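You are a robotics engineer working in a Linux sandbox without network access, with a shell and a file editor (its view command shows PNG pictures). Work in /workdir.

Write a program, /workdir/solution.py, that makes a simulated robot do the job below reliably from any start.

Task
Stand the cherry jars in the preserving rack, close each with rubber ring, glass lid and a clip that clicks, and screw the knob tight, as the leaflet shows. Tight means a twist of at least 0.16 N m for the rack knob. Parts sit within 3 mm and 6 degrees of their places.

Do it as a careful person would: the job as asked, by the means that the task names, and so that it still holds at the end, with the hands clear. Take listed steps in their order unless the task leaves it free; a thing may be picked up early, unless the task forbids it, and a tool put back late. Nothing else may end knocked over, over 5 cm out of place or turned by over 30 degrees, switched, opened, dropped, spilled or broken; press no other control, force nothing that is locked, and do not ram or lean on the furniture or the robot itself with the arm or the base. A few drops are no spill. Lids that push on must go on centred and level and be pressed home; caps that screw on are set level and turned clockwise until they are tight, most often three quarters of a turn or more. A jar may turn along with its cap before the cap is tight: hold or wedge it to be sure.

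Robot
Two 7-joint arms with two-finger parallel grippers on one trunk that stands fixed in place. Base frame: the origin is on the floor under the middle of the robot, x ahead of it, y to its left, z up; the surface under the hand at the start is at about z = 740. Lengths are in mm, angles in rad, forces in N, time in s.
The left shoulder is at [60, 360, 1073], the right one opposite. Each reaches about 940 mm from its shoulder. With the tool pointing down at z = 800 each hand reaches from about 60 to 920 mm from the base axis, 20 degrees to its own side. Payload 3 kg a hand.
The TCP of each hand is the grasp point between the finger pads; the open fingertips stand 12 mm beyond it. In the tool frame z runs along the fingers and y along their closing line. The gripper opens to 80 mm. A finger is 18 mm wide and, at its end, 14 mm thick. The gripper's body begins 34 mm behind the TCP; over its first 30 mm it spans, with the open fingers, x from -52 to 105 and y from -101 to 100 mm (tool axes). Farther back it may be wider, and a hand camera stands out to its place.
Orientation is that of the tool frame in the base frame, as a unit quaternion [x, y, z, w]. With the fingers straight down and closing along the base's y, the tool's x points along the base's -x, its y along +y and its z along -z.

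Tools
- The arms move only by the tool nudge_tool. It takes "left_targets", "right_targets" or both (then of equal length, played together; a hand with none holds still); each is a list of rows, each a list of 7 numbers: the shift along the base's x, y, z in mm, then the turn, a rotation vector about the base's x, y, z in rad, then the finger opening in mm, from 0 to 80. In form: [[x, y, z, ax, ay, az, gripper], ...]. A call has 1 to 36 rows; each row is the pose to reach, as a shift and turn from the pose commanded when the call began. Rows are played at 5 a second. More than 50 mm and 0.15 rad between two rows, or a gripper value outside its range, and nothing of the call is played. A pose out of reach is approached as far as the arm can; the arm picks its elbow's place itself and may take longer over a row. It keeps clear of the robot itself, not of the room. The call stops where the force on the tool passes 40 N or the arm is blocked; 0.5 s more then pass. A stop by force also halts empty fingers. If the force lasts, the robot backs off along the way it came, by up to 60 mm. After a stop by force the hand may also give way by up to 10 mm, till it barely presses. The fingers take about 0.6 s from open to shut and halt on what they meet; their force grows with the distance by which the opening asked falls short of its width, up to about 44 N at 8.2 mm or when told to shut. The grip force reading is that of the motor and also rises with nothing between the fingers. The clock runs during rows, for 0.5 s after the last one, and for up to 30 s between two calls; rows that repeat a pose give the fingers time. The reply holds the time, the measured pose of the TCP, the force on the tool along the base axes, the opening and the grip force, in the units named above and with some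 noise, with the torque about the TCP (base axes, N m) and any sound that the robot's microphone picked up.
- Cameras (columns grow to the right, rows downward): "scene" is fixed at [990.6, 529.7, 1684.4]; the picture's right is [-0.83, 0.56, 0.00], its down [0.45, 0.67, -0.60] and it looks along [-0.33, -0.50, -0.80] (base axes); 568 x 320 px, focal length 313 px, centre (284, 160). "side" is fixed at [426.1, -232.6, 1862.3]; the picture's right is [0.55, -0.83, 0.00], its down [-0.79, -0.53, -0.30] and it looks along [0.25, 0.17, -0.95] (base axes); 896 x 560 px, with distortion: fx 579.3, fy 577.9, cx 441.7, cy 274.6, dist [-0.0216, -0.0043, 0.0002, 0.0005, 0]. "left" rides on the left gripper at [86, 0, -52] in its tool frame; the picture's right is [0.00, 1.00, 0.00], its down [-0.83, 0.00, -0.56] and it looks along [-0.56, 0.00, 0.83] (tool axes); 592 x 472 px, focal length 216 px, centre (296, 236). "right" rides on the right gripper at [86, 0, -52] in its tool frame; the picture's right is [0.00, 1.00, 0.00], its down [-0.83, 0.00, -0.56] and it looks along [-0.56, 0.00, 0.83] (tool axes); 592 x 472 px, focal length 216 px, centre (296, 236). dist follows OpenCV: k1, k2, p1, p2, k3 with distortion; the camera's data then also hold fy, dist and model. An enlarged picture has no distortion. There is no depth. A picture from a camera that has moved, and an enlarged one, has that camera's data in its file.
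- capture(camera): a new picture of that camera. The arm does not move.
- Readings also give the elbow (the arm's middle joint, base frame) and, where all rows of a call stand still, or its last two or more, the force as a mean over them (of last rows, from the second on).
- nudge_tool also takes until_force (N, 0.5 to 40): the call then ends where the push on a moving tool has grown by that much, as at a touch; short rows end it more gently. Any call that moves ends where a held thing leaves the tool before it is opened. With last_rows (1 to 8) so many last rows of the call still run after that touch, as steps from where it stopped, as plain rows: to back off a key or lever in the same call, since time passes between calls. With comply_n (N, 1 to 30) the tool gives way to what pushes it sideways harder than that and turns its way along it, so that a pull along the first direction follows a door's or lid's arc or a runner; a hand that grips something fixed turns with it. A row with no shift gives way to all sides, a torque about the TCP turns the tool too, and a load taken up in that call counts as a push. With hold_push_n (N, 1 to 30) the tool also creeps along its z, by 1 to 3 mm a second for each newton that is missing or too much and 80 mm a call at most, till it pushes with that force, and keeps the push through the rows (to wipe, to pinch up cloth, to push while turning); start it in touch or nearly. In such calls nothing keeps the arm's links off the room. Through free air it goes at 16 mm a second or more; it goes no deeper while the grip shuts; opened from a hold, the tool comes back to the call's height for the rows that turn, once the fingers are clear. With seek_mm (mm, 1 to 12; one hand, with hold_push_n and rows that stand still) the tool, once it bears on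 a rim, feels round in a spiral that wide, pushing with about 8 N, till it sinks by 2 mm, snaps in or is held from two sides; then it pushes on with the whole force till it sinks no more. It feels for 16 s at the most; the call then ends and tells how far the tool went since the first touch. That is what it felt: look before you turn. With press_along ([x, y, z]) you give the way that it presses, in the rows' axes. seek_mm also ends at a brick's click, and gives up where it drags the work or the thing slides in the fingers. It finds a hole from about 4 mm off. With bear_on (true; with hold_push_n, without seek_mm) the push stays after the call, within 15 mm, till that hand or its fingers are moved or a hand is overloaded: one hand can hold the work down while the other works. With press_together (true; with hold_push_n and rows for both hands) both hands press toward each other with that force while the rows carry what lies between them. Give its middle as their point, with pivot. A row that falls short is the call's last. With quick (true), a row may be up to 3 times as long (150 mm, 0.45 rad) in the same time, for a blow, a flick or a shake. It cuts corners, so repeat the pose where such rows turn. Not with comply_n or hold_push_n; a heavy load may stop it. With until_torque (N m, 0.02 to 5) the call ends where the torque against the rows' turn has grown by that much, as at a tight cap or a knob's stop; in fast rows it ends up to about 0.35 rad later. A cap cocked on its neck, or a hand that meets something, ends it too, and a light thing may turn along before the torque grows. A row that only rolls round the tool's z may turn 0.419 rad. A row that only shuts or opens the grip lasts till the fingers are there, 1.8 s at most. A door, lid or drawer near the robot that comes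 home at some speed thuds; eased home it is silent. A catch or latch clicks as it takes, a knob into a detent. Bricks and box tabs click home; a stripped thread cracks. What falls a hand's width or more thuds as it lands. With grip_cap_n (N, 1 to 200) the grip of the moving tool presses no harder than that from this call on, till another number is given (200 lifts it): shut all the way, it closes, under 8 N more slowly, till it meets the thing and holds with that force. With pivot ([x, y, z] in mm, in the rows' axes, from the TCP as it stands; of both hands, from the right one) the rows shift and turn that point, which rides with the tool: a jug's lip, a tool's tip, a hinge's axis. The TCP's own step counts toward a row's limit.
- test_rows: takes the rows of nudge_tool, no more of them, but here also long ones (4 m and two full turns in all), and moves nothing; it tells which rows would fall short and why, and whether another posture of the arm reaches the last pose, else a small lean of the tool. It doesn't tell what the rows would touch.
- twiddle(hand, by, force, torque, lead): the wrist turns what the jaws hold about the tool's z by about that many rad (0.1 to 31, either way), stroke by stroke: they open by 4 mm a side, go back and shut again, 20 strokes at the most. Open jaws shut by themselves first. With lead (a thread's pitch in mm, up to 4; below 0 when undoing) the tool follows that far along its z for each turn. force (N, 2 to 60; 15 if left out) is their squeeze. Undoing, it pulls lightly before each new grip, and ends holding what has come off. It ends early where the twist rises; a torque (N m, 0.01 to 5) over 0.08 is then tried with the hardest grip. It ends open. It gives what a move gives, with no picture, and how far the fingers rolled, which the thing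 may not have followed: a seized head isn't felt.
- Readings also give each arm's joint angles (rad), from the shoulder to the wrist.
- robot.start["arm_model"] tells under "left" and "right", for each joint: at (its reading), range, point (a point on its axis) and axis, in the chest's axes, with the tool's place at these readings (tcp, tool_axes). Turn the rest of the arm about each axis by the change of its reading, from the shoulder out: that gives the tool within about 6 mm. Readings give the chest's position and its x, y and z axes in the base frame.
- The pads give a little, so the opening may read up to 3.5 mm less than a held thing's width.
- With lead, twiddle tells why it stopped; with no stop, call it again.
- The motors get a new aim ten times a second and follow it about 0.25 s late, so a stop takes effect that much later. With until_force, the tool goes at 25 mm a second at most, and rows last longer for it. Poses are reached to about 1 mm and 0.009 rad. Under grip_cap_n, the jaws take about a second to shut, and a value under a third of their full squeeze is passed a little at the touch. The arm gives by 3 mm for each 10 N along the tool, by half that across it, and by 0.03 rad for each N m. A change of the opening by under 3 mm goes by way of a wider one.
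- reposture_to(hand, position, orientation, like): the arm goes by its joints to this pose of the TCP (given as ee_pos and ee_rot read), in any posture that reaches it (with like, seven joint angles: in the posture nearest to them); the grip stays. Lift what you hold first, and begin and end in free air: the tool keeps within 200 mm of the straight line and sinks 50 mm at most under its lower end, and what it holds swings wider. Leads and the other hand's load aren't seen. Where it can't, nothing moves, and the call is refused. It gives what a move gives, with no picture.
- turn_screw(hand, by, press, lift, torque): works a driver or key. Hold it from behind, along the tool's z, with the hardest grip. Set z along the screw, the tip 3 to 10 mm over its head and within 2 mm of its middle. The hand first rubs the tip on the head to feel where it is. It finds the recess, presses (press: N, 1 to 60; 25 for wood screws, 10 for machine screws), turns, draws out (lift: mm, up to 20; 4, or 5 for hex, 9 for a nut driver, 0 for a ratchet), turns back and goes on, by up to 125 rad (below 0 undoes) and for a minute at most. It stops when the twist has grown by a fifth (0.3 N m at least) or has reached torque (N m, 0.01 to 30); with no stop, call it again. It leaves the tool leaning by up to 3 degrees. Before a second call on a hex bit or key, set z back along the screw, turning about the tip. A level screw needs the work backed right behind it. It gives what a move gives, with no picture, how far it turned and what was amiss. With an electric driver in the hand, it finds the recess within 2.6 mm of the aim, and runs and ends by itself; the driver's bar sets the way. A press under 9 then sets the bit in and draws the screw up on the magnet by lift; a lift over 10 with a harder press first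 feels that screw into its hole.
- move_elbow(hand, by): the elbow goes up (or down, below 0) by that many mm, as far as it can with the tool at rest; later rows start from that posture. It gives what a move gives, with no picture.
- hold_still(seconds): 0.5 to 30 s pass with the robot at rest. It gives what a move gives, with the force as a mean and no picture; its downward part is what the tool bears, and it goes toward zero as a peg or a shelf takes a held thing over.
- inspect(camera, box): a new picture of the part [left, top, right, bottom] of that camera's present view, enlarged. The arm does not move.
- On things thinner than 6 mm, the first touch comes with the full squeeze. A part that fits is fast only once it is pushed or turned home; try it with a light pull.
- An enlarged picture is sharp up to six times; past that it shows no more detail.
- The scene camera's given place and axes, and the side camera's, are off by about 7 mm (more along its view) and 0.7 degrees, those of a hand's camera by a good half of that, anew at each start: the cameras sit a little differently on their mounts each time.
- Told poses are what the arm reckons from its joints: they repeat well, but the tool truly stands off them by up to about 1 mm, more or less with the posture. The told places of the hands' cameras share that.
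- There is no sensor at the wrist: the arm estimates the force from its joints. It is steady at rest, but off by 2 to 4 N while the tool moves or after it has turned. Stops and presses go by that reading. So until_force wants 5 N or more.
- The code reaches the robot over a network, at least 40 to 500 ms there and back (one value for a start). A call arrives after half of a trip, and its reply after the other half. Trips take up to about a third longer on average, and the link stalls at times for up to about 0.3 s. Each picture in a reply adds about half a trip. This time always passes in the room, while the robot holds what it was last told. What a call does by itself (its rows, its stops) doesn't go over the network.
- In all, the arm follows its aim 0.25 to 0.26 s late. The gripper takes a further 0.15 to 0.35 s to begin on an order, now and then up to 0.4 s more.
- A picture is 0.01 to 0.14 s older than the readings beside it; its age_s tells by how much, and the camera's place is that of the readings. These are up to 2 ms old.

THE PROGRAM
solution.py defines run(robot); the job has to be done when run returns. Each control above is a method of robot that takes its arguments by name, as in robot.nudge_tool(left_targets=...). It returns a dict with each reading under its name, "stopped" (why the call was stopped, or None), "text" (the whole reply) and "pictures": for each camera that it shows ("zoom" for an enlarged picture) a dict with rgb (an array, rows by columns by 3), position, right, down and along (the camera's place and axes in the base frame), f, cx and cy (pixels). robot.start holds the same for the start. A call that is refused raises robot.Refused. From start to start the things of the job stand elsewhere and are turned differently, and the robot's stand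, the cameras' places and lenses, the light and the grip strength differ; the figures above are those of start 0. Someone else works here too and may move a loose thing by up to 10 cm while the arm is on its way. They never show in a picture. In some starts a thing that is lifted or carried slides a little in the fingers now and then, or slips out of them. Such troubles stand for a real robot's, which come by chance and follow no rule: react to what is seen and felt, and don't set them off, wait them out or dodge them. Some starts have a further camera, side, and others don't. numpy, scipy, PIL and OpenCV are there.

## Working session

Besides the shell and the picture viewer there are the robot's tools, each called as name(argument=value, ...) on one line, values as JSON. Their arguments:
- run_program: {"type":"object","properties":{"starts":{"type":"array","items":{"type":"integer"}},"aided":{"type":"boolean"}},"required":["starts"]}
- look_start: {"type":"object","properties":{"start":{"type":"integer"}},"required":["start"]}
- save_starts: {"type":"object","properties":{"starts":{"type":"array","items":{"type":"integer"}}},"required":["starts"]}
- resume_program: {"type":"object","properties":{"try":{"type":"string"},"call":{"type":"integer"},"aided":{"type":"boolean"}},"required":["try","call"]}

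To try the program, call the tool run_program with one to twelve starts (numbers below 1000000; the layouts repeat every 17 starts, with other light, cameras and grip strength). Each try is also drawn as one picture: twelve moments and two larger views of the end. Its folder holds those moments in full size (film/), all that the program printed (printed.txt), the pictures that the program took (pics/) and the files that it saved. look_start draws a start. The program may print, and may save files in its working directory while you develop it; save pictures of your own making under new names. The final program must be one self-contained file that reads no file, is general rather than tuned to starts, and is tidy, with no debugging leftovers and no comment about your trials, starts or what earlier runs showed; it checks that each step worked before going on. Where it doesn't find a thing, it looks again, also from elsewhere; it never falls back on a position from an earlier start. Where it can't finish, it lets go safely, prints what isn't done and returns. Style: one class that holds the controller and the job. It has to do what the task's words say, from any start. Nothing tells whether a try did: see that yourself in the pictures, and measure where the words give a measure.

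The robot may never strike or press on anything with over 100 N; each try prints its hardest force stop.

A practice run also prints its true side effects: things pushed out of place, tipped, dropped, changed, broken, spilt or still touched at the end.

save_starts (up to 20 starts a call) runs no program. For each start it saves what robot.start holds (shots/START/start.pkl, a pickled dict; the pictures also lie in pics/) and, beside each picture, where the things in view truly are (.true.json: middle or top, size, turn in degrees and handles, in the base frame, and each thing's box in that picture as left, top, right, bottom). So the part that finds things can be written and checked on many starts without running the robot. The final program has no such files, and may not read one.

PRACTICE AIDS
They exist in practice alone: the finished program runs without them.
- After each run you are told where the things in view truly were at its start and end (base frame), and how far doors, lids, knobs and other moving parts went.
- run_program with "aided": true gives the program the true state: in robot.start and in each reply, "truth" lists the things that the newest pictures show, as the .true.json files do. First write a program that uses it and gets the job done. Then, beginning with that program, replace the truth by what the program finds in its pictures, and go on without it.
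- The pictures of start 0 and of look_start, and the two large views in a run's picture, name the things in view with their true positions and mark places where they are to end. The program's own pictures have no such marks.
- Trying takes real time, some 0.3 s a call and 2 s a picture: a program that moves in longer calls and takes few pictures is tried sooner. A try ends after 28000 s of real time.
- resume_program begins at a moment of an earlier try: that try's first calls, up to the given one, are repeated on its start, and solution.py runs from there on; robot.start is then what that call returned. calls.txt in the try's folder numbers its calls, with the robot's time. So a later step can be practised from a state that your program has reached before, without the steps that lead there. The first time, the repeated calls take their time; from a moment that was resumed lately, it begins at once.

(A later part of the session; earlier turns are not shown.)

```bash
cd /workdir; ls; ls dev; wc -l dev/core.py; sed -n 1,480p dev/core.py
```

```text
dev
pics
runs
shots
solution.py
start0
base.py
cal.py
core.py
core_v1.py
dims.py
e1.py
e2.py
e3.py
e4.py
e5.py
e6.py
e7.py
ft.py
geo.py
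hooks.py
m.png
m1.py
m2.py
m3.py
m4.py
mont.py
mounts.pkl
o1.txt
o2.txt
pk.py
plan.py
r1.py
rec.py
s1.py
s2.py
src
st.py
state
t1.py
t2.py
t3.py
t4.py
t5.py
t6.py
t7.py
t8.py
t9.py
tv.py
v0.py
v1.py
987 dev/core.py
"""Stands four cherry jars in the preserving rack, closes them and screws the knob tight.

Lengths are in mm and angles in rad. A pose is a 4 x 4 matrix. A part's own frame has its origin
under the middle of its foot and z up; a clip's x runs along it, a ring's x toward its tab.
"""
import itertools
import math
from types import SimpleNamespace as Record

import cv2
import numpy as np
from numpy.linalg import inv, norm
from scipy.ndimage import gaussian_filter1d
from scipy.spatial.transform import Rotation

TABLE = 740.0
TABLE_HALF = np.array([359.0, 649.0])
RAILS = 16.0                      # height of the rails on which the rings lie
CLEAR = TABLE + 165               # nothing but the leaflet stands this high
SIDES = {'left': 1, 'right': -1}
STATIONS = ((540, 430), (680, 230), (520, 40))
STEPS = ('jar', 'ring', 'lid', 'clip', 'knob')
STACK = (0, 85, 85, 91, 108)      # height of what stands on a seat after each step
FULL = [4, 4, 4, 4]
FAINT = 0.03                      # contrast per pixel of an edge that counts half

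# tips and pads: heights above the part's foot of the fingertips and of the pads' bearing, in the grip
# seated: height of its foot above the table when in place; rim: height of the edge that it must pass on the way
PARTS = {
    'jar': Record(radius=28, height=81, tips=46, pads=55, width=51, opening=70, force=30, seated=4, rim=17),
    'ring': Record(radius=28, height=3, tips=-1, pads=1.5, width=54.5, opening=61, force=15, seated=76, rim=85),
    'lid': Record(radius=28, height=12, tips=2, pads=7, width=55, opening=70, force=20, seated=79, rim=85),
    'clip': Record(radius=33, height=43, tips=32.5, pads=38, width=13.5, opening=28, force=40, seated=64.5, rim=91),
    'knob': Record(radius=17, height=43, tips=19, pads=28, width=32.5, opening=52, force=30, seated=134.5, rim=147),
    'rack': Record(radius=100, height=147, tips=112, pads=122, width=9, opening=40, force=40),
}


# ---------------------------------------------------------------------------------------- poses

def pose(position=(0, 0, 0), turn=(0, 0, 0)):
    matrix = np.eye(4)
    matrix[:3, :3] = Rotation.from_rotvec(turn).as_matrix()
    matrix[:3, 3] = position
    return matrix


def upright(x, y, z, yaw=0.0):
    return pose((x, y, z), (0, 0, yaw))


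def hand_pose(x, y, z, yaw=0.0, pitch=0.0):
    """The tool pointing down; a pitch below 0 leans it back toward its camera."""
    return upright(x, y, z, yaw) @ pose(turn=(0, np.pi + pitch, 0))


def raised(matrix, by):
    return pose((0, 0, by)) @ matrix


def moved(matrix, points):
    return np.asarray(points, float) @ matrix[:3, :3].T + matrix[:3, 3]


def turn_of(matrix):
    return Rotation.from_matrix(matrix[:3, :3]).as_rotvec()


def yaw_of(matrix):
    return math.atan2(-matrix[0, 1], matrix[1, 1])


def tilt_of(matrix):
    return math.acos(min(1.0, abs(matrix[2, 2])))


def apart(a, b):
    return norm(a[:2, 3] - b[:2, 3])


def between(a, b, share):
    """A pose on the way from a to b. The yaw never passes the back, where the wrist has its stop."""
    first, last = (upright(*matrix[:3, 3], yaw_of(matrix)) for matrix in (a, b))
    lean = inv(first) @ a
    frame = upright(*(a[:3, 3] + share * (b[:3, 3] - a[:3, 3])), yaw_of(a) + share * (yaw_of(b) - yaw_of(a)))
    return frame @ pose(turn=share * turn_of(inv(last) @ b @ inv(lean))) @ lean


def changed(place, change, pivot):
    """A pose after a shift and a turn in the axes of pivot, which is given in the pose's own frame."""
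    return place @ pivot @ pose(change[:3], change[3:]) @ inv(pivot)


# ---------------------------------------------------------------------------------------- shapes

def box(x, y, z):
    return np.array(list(itertools.product(x, y, z)), float)


def circle(radius, z, corners=48):
    angle = (np.arange(corners) + 0.5) * 2 * np.pi / corners
    return np.stack([radius * np.cos(angle), radius * np.sin(angle), np.full(corners, z)], 1)


def band(inner, outer, z):
    """Points that fill a flat ring."""
    points = patch((-outer, outer), (-outer, outer), z)
    radius = norm(points[:, :2], axis=1)
    return points[(radius >= inner) & (radius <= outer)]


def patch(x, y, z, step=1.5):
    """Points that fill a flat rectangle."""
    return box(np.arange(x[0], x[1] + 0.1, step), np.arange(y[0], y[1] + 0.1, step), [z])


def frame(half, z):
    """Points along the sides of a rectangle."""
    points = patch((-half[0], half[0]), (-half[1], half[1]), z, 6)
    return points[(np.abs(points[:, :2]) > half - 20).any(1)]


def hull_of(kind):
    part = PARTS[kind]
    if kind == 'clip':
        return box((-33, -11, 11, 33), (-6, 6), (0, part.height))
    if kind == 'knob':
        return np.vstack([circle(9, 0, 16), circle(part.radius, 20, 16), circle(part.radius, part.height, 16)])
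    return np.vstack([circle(part.radius, 0, 16), circle(part.radius, part.height, 16)])


def finger_points(opening):
    depths = np.vstack([box((-9, 9), (0, 7, 15), (-5, 12)), box((-10, 10), (14, 28), [-22])])
    return np.vstack([(depths + [0, opening / 2, 0]) * [1, side, 1] for side in (-1, 1)])


SEATS = circle(65, 0, 4)
LEAFLET = np.vstack([box((-3, 208), (-216, 216), [0]), box([102], (-216, 216), [294])])
LEAFLET_SLOPE = 0.36
HAND_BODY = np.vstack([patch((-21, 21), (-101, 102), -34, 10.5), patch((-52, -28), (-16, 16), -48, 8), patch((68, 105), (-24, 24), -42, 12),
                       box((-30, 30), (-101, 101), [-90]), *[circle(55, z, 16) for z in (-110, -190, -260)]])


# An outline is a list of edge points with their directions, in the part's frame, as seen from an eye.

def line(a, b):
    a, b = np.array(a, float), np.array(b, float)
    count = max(1, round(norm(b - a)))
    share = (np.arange(count)[:, None] + 0.5) / count
    return np.hstack([a + share * (b - a), np.tile((b - a) / norm(b - a), (count, 1))])


def chain(corners):
    return np.vstack([line(a, b) for a, b in zip(corners, corners[1:])])


def loop(corners):
    return chain([*corners, corners[0]])


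def arc(eye, radius, z, side=1):
    """The half of a circle that is near the eye (side 1) or far from it (side -1)."""
    edges = loop(circle(radius, z))
    return edges[side * edges[:, :2] @ eye[:2] >= 0.15 * radius * norm(eye[:2])]


def silhouette(eye, *rings):
    """The outline of the convex body around some points."""
    corners = np.vstack(rings)
    rays = corners - eye
    flat = Rotation.align_vectors([[0, 0, 1]], [rays.mean(0)])[0].apply(rays)
    return loop(corners[cv2.convexHull((flat[:, :2] / flat[:, 2:]).astype(np.float32), returnPoints=False)[:, 0]])


def finger_outline(eye, view):
    edges = []
    for side in (-1, 1):
        y = lambda depth: side * (view.opening / 2 + depth)
        edges += [line((8.56, y(9.63), 8), (8.56, y(9.63), -3.8)), line((8.56, y(14.65), 7), (8.56, y(14.65), -3.8)),
                  line((7, y(3), 12), (7, y(12.6), 12)), line((-8.56, y(2.5), -4.84), (-8.56, y(8.1), -4.84))]
    return np.vstack(edges)


def jar_outline(eye, view):
    return np.vstack([silhouette(eye, circle(22.7, 3), circle(22.7, 64.8), circle(18, 69.8)),
                      silhouette(eye, circle(23, 0), circle(26, 3), circle(26, 66.7)),
                      silhouette(eye, circle(27.9, 66.7), circle(27.9, 72)),
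                      silhouette(eye, circle(21.4, 72), circle(21.4, 77.8), circle(19.6, 80.9)),
                      arc(eye, 22.7, 64.8), loop(circle(18, 69.8)), loop(circle(18.4, 80.9))])


def ring_outline(eye, view):
    return np.vstack([silhouette(eye, circle(27.25, 0), circle(27.8, 0.55), circle(27.8, 2.4), circle(27.25, 2.95)),
                      arc(eye, 21.9, 2.95), arc(eye, 22, 0, -1)])


def lid_outline(eye, view):
    return silhouette(eye, circle(27.55, 0), circle(27.9, 0.35), circle(27.9, 10.8), circle(26.9, 11.75))


def clip_outline(eye, view):
    half = [(7.75, 42.2), (7.75, 27.8), (12.9, 27.8), (30.45, 32.1), (30.45, 6.5), (33.2, 0)]
    shape = [(-x, z) for x, z in half[::-1]] + half
    return np.vstack([chain([(x, y, z) for x, z in shape]) for y in (-6.1, 6.1)]
                     + [line((x, -6.1, z), (x, 6.1, z)) for x, z in shape if z > 30])


def knob_outline(eye, view):
    return np.vstack([silhouette(eye, circle(9.9, 14, 8), circle(17.2, 19.1, 8), circle(17.2, 35.6, 8), circle(12.35, 41.6, 8)),
                      loop(circle(12.35, 41.6, 8)), arc(eye, 9, 0)])


def stud_outline(eye, view):
    return np.vstack([silhouette(eye, circle(8, 130), circle(8, 134.5)), loop(circle(3, 147)),
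                      silhouette(eye, circle(4, 134.5), circle(4, 146), circle(3, 147))])


def collar_outline(eye, view):
    return np.vstack([silhouette(eye, circle(30.2, 4), circle(30.2, 16.8)), arc(eye, 28.8, 16.8), arc(eye, 26.5, 4, -1)])


def rack_outline(eye, view):
    return np.vstack([silhouette(eye, circle(100, 0), circle(100, 4))]
                     + [collar_outline(eye - seat, view) + [*seat, 0, 0, 0] for seat in SEATS])


OUTLINES = {'jar': jar_outline, 'ring': ring_outline, 'lid': lid_outline, 'clip': clip_outline, 'knob': knob_outline,
            'rack': rack_outline, 'stud': stud_outline}


# A pattern is a colour, points that have it, points beside them that lack it, and the turns to try in degrees.

def clip_points(y):
    return [patch((-30, -9), y, 30), patch((9, 30), y, 30), patch((-6, 6), y, 42), patch((-30, -30), y, 14), patch((30, 30), y, 14)]


def leaflet_points(y):
    return [patch((LEAFLET_SLOPE * z - 3, LEAFLET_SLOPE * z + 3), y, z, 3) for z in (20, 80, 140, 200)]


PATTERNS = {
    'table': ('wood', [frame(TABLE_HALF - 3, 0)], [frame(TABLE_HALF + 23, 0)], [0]),
    'leaflet': ('grey', leaflet_points((-205, 205)) + [patch((3, 12), (-205, 205), 0, 3)],
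                leaflet_points((-260, -220)) + leaflet_points((220, 260)) + [patch((-12, -3), (-205, 205), 0, 3)], range(-20, 21, 2)),
    'rack': ('grey', [band(70, 98, 4)], [band(103, 120, 4)], [0]),
    'jar': ('cherry', [band(0, 21, z) for z in (10, 35, 60)], [band(32, 42, z) for z in (10, 60)], [0]),
    'ring': ('rubber', [band(22.5, 27, 2)], [band(0, 18, 2), band(31, 36, 2)], [0]),
    'lid': ('green', [band(0, 26, 8)], [band(32, 40, 8)], [0]),
    'clip': ('grey', clip_points((-3, 3)), clip_points((-16, -12)) + clip_points((12, 16))
             + [patch((-46, -40), (-6, 6), 30), patch((40, 46), (-6, 6), 30)], range(0, 180, 10)),
    'knob': ('brown', [band(0, 14, z) for z in (22, 38)], [band(23, 32, 30)], [0]),
}


# ---------------------------------------------------------------------------------------- pictures

def project(view, points, place=np.eye(4)):
    seen = moved(inv(view.camera) @ place, points)
    return view.centre + view.f * seen[..., :2] / np.maximum(seen[..., 2:], 1.0)


def sample(image, pixels):
    return cv2.remap(image, np.clip(pixels, -9e3, 9e3).astype(np.float32), None, cv2.INTER_LINEAR)


def hide(view, points, place):
    """Marks the part of the picture that a convex body covers as not to be used."""
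    corners = np.clip(project(view, points, place), -9e3, 9e3).astype(np.int32)
    cv2.fillConvexPoly(view.clear, cv2.convexHull(corners), 0.0)


def hide_gripper(view):
    hide(view, box((-22, 22), (-101, 101), (-60, -33)), view.tool)
    for side in (-1, 1):
        y = lambda *depths: [side * (view.opening / 2 + depth) for depth in depths]
        hide(view, box((-9, 9), y(0, 15.3), (-6, 12.5)), view.tool)
        hide(view, np.vstack([box((-10, 10), y(7, 18), [-4]), box((-10, 10), y(12, 29), (-34, -20))]), view.tool)


def chroma(rgb):
    logs = np.log(rgb.astype(np.float32) + 8)
    return logs[..., ::2] - logs[..., 1:2]


def develop(view, wood):
    """Adds what edges are found in, and how much each pixel looks like each material, given the table's colour."""
    r, g, b = cv2.split(view.rgb.astype(np.float32))
    light = (r + g + b) / 3
    channels = np.dstack([light, 2 * (r - math.exp(wood[0]) * g), 2 * (b - math.exp(wood[1]) * g)])
    view.contrast = channels / (cv2.GaussianBlur(light, (0, 0), 12) + 30)[..., None]
    red, blue = cv2.split(chroma(cv2.GaussianBlur(view.rgb, (0, 0), 0.6)) - wood)
    ramp = lambda value, none, full: np.clip((value - none) / (full - none), 0, 1).astype(np.float32)
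    view.colours = {
        'wood': ramp(np.abs(red), 0.16, 0.06) * ramp(np.abs(blue), 0.22, 0.1),
        'green': ramp(red + blue, -0.1, -0.28),
        'grey': ramp(blue - red, 0.02, 0.32) * ramp(red + blue, -0.25, -0.15) * ramp(red, 0.06, 0),
        'cherry': ramp(red + 2 * blue, 0.25, 0.6) * ramp(red, 0.05, 0.2) * ramp(blue, -0.05, 0.08) * ramp(g, 85, 55),
        'rubber': ramp(red, 0.25, 0.7) * ramp(r, 45, 90),
        'brown': ramp(red - 0.5 * blue, 0.1, 0.4) * ramp(red - 3 * blue, -0.1, 0.1) * ramp(red, 1.1, 0.8),
    }


def search(views, kind, low, high, count, foot=0.0):
    """The places (score, pose) in an area where the pictures best show a kind of thing."""
    colour, inside, outside, turns = PATTERNS[kind]
    inside, outside = np.vstack(inside), np.vstack(outside)
    points = np.vstack([inside, outside])
    weights = np.r_[np.full(len(inside), 1 / len(inside)), np.full(len(outside), -1 / len(outside))]
    size = norm(points[:, :2], axis=1).max()
    cell = 3.0 if size < 150 else 6.0
    rim = int(size / cell) + 2
    x, y = np.meshgrid(*[np.arange(a - rim * cell, b + rim * cell, cell) for a, b in zip(low, high)], indexing='ij')
    scores = np.zeros((len(turns), *x.shape))
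    for z in np.unique(points[:, 2]):
        spots, total, trust = np.dstack([x, y, np.full_like(x, TABLE + foot + z)]), 0.0, 1e-6
        for view in views:
            pixels, rays = project(view, spots), spots - view.camera[:3, 3]
            weight = sample(view.clear, pixels) * (rays[..., 2] / norm(rays, axis=2)) ** 4
            total, trust = total + weight * sample(view.colours[colour], pixels), trust + weight
        layer, level = (total / trust).astype(np.float32), points[:, 2] == z
        for score, turn in zip(scores, turns):
            cells = np.round(moved(upright(0, 0, 0, math.radians(turn)), points[level])[:, :2] / cell).astype(int) + rim
            kernel = np.zeros((2 * rim + 1,) * 2, np.float32)
            np.add.at(kernel, tuple(cells.T), weights[level])
            score += cv2.filter2D(layer, -1, kernel)
    x, y, score, best = (values[rim:-rim, rim:-rim] for values in (x, y, scores.max(0), scores.argmax(0)))
    found = []
    while len(found) < count and score.max() > 0.15:
        at = np.unravel_index(score.argmax(), score.shape)
        found.append((float(score[at]), upright(x[at], y[at], TABLE + foot, math.radians(turns[best[at]]))))
        score[np.hypot(x - x[at], y - y[at]) < max(45, 0.8 * size)] = 0
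    return found


def edge_pixels(view, edges, place, pivot):
    """Where the edge points show, their normals there, and how a change of the pose shifts them."""
    pixels = project(view, edges[:, :3], place)
    along = project(view, edges[:, :3] + 0.1 * edges[:, 3:], place) - pixels
    normals = along[:, ::-1] * [-1, 1] / np.maximum(norm(along, axis=1, keepdims=True), 1e-9)
    slopes = [project(view, edges[:, :3], changed(place, step, pivot)) - pixels for step in np.eye(6) / 1000]
    return pixels, normals, 1000 * np.stack(slopes, -1)


def scan(views, outline, place, pivot, reach, count):
    """The changes of the pose within reach that lay the most edge points on edges, the grid's steps and their size in pixels."""
    outlines = [outline(moved(inv(place), view.camera[:3, 3]), view) for view in views]
    outlines = [edges[::len(edges) // 300 + 1] for edges in outlines]
    sights = [edge_pixels(view, edges, place, pivot) for view, edges in zip(views, outlines)]
    speed = np.max([np.median(norm(slopes, axis=1), axis=0) for _, _, slopes in sights], 0)
    grain = 2.0
    while np.prod(2 * np.round(reach * speed / grain) + 1) > 12000:
        grain *= 1.2
    counts = np.round(reach * speed / grain).astype(int)
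    steps = reach / np.maximum(counts, 1)
    cells = np.stack(np.meshgrid(*[np.arange(-n, n + 1) for n in counts]), -1).reshape(-1, 6)
    grid = cells * steps
    turns, score = Rotation.from_rotvec(grid[:, 3:]).as_matrix(), np.zeros(len(grid))
    for view, edges, (_, normals, _) in zip(views, outlines, sights):
        smooth = cv2.GaussianBlur(view.contrast, (0, 0), 1.3)
        gx, gy = (cv2.Sobel(smooth, -1, dx, 1 - dx, scale=1 / 8) for dx in (1, 0))
        sector = np.round(np.arctan2(normals[:, 1], normals[:, 0]) * 12 / np.pi).astype(int) % 12
        for k in np.unique(sector):
            c, s = math.cos(k * np.pi / 12), math.sin(k * np.pi / 12)
            strength = np.maximum(norm(c * gx + s * gy, axis=2) - 1.5 * norm(c * gy - s * gx, axis=2), 0)
            strength = cv2.dilate(strength / (strength + FAINT) * view.clear, np.ones((2 * int(grain / 2) + 1,) * 2))
            points = moved(inv(pivot), edges[sector == k, :3]) @ turns.transpose(0, 2, 1) + grid[:, None, :3]
            score += sample(cv2.GaussianBlur(strength, (0, 0), grain / 3), project(view, points, place @ pivot)).sum(1)
    changes = []
    while len(changes) < count and score.max() >= 0:
        changes.append(grid[score.argmax()])
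        score[np.abs(cells - cells[score.argmax()]).max(1) <= 3] = -1
    return changes, steps, grain


def nearest_edges(view, pixels, normals, width):
    """For each point, how far along its normal the likeliest edge lies, and how much that edge counts."""
    offsets = np.arange(-12, 12.1, 0.5)
    across = pixels[:, None] + offsets[:, None] * normals[:, None]
    profile = np.mean([sample(view.contrast, across + k * normals[:, None, ::-1] * [-1, 1]) for k in range(-2, 3)], 0)
    slope = 2 * norm(gaussian_filter1d(profile, 2.0, axis=1, order=1), axis=2)
    before, here, after = slope[:, :-2], slope[:, 1:-1], slope[:, 2:]
    merit = (here > before) * (here >= after) * here / (here + FAINT) / (1 + (offsets[1:-1] / width) ** 2)
    best = np.arange(len(merit)), merit.argmax(1)
    bend = np.maximum(2 * here[best] - before[best] - after[best], 1e-6)
    gap = offsets[1:-1][best[1]] + 0.25 * np.clip((after[best] - before[best]) / bend, -1, 1)
    return gap, merit[best] / (1 + (gap / width) ** 2)


def refine(views, outline, place, pivot, spread, change):
    """Draws an outline onto the nearest edges. Returns how well it then matches (0 to 1) and the change of the pose."""
    prior = 20 / np.maximum(spread, 1e-6) ** 2
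    for width in (6, 4, 3, 2, 2, 2, 2, 2):
        at = changed(place, change, pivot)
        matrix, pull, weights = np.diag(prior), -prior * change, []
        for view in views:
            pixels, normals, slopes = edge_pixels(view, outline(moved(inv(at), view.camera[:3, 3]), view), at, pivot)
            seen = sample(view.clear, pixels[None])[0] > 0.99
            gap, weight = nearest_edges(view, pixels, normals, width)
            rows = np.einsum('ni,nij->nj', normals, slopes)
            matrix += rows.T @ (rows * (weight * seen)[:, None])
            pull += rows.T @ (weight * seen * gap)
            weights.extend(weight[seen])
        change = change + np.linalg.solve(matrix, pull)
    return float(sum(weights) / max(len(weights), 40)), change


def fit(views, outline, place, spread, pivot=np.eye(4), tries=5):
    """How well (0 to 1) and at which pose near place an outline matches the pictures.

    spread is how far the pose may be off along and about the axes of pivot.
    """
    spread = np.array(spread, float)
    changes, steps, grain = scan(views, outline, place, pivot, spread, tries)
    if grain > 5:
        changes = [change + scan(views, outline, changed(place, change, pivot), pivot, np.minimum(1.5 * steps, spread), 1)[0][0]
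                   for change in changes]
    results = [refine(views, outline, place, pivot, spread, change) for change in changes + [np.zeros(6)] * (tries > 1)]
    match, change = max(results, key=lambda result: result[0] - 0.03 * norm(result[1] / (spread + 1e-6)))
    return match, changed(place, change, pivot)


def nearest(views, place, count):
    return sorted(views, key=lambda view: apart(view.camera, place))[:count]


def colour_share(view, kind, place):
    """How much of a part's own colour shows where it is thought to be."""
    colour, inside, _, _ = PATTERNS[kind]
    pixels = project(view, np.vstack(inside), place)[None]
    seen = sample(view.clear, pixels)
    return float((sample(view.colours[colour], pixels) * seen).sum() / max(seen.sum(), 1))


def toward_tab(view, place):
    """A ring's pose, turned so that its x points to the tab."""
    spots = circle(32, 3, 72)
    red = sample(view.colours['rubber'], project(view, spots, place)[None])[0]
    x, y, _ = spots[gaussian_filter1d(red, 1.5, mode='wrap').argmax()]
    return place @ upright(0, 0, 0, math.atan2(y, x))


def camera_pose(picture):
    axes = np.array([picture['right'], picture['down'], picture['along']]).T
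    return pose(picture['position'], Rotation.from_matrix(axes).as_rotvec())


# ---------------------------------------------------------------------------------------- the job

class Canner:
    """Moves the two hands, finds the parts with the hand cameras and does the leaflet's steps.

    A step that goes wrong raises RuntimeError; the hand then frees itself, the table is looked over again
    and the step is repeated.
    """

    def __init__(self, robot):
        self.robot, self.reading = robot, robot.start
        self.aim = {hand: self.tool(hand) for hand in SIDES}
        self.opening = {hand: 80.0 for hand in SIDES}
        self.told_mount = {hand: inv(self.tool(hand)) @ camera_pose(robot.start['pictures'][hand]) for hand in SIDES}
        self.mount = dict(self.told_mount)
        self.wood = {hand: np.array([0.2, -0.3], np.float32) for hand in SIDES}
        self.hand = None              # the hand at work; the other one is parked
        self.load = None              # what that hand holds: its kind and its pose in the tool's frame
        self.table = self.leaflet = self.rack = None
        self.board = []               # places along the rails of the rings' board
        self.loose = {kind: [] for kind in STEPS}
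        self.layers = [0, 0, 0, 0]    # how many of the steps are done at each seat
        self.tight = False

    # ------------------------------------------------------------------ moving

    def tool(self, hand=None):
        hand = hand or self.hand
        return pose(self.reading[hand + '_ee_pos'], Rotation.from_quat(self.reading[hand + '_ee_rot']).as_rotvec())

    def width(self):
        return self.reading[self.hand + '_grip_width']

    def nudge(self, rows, **options):
```

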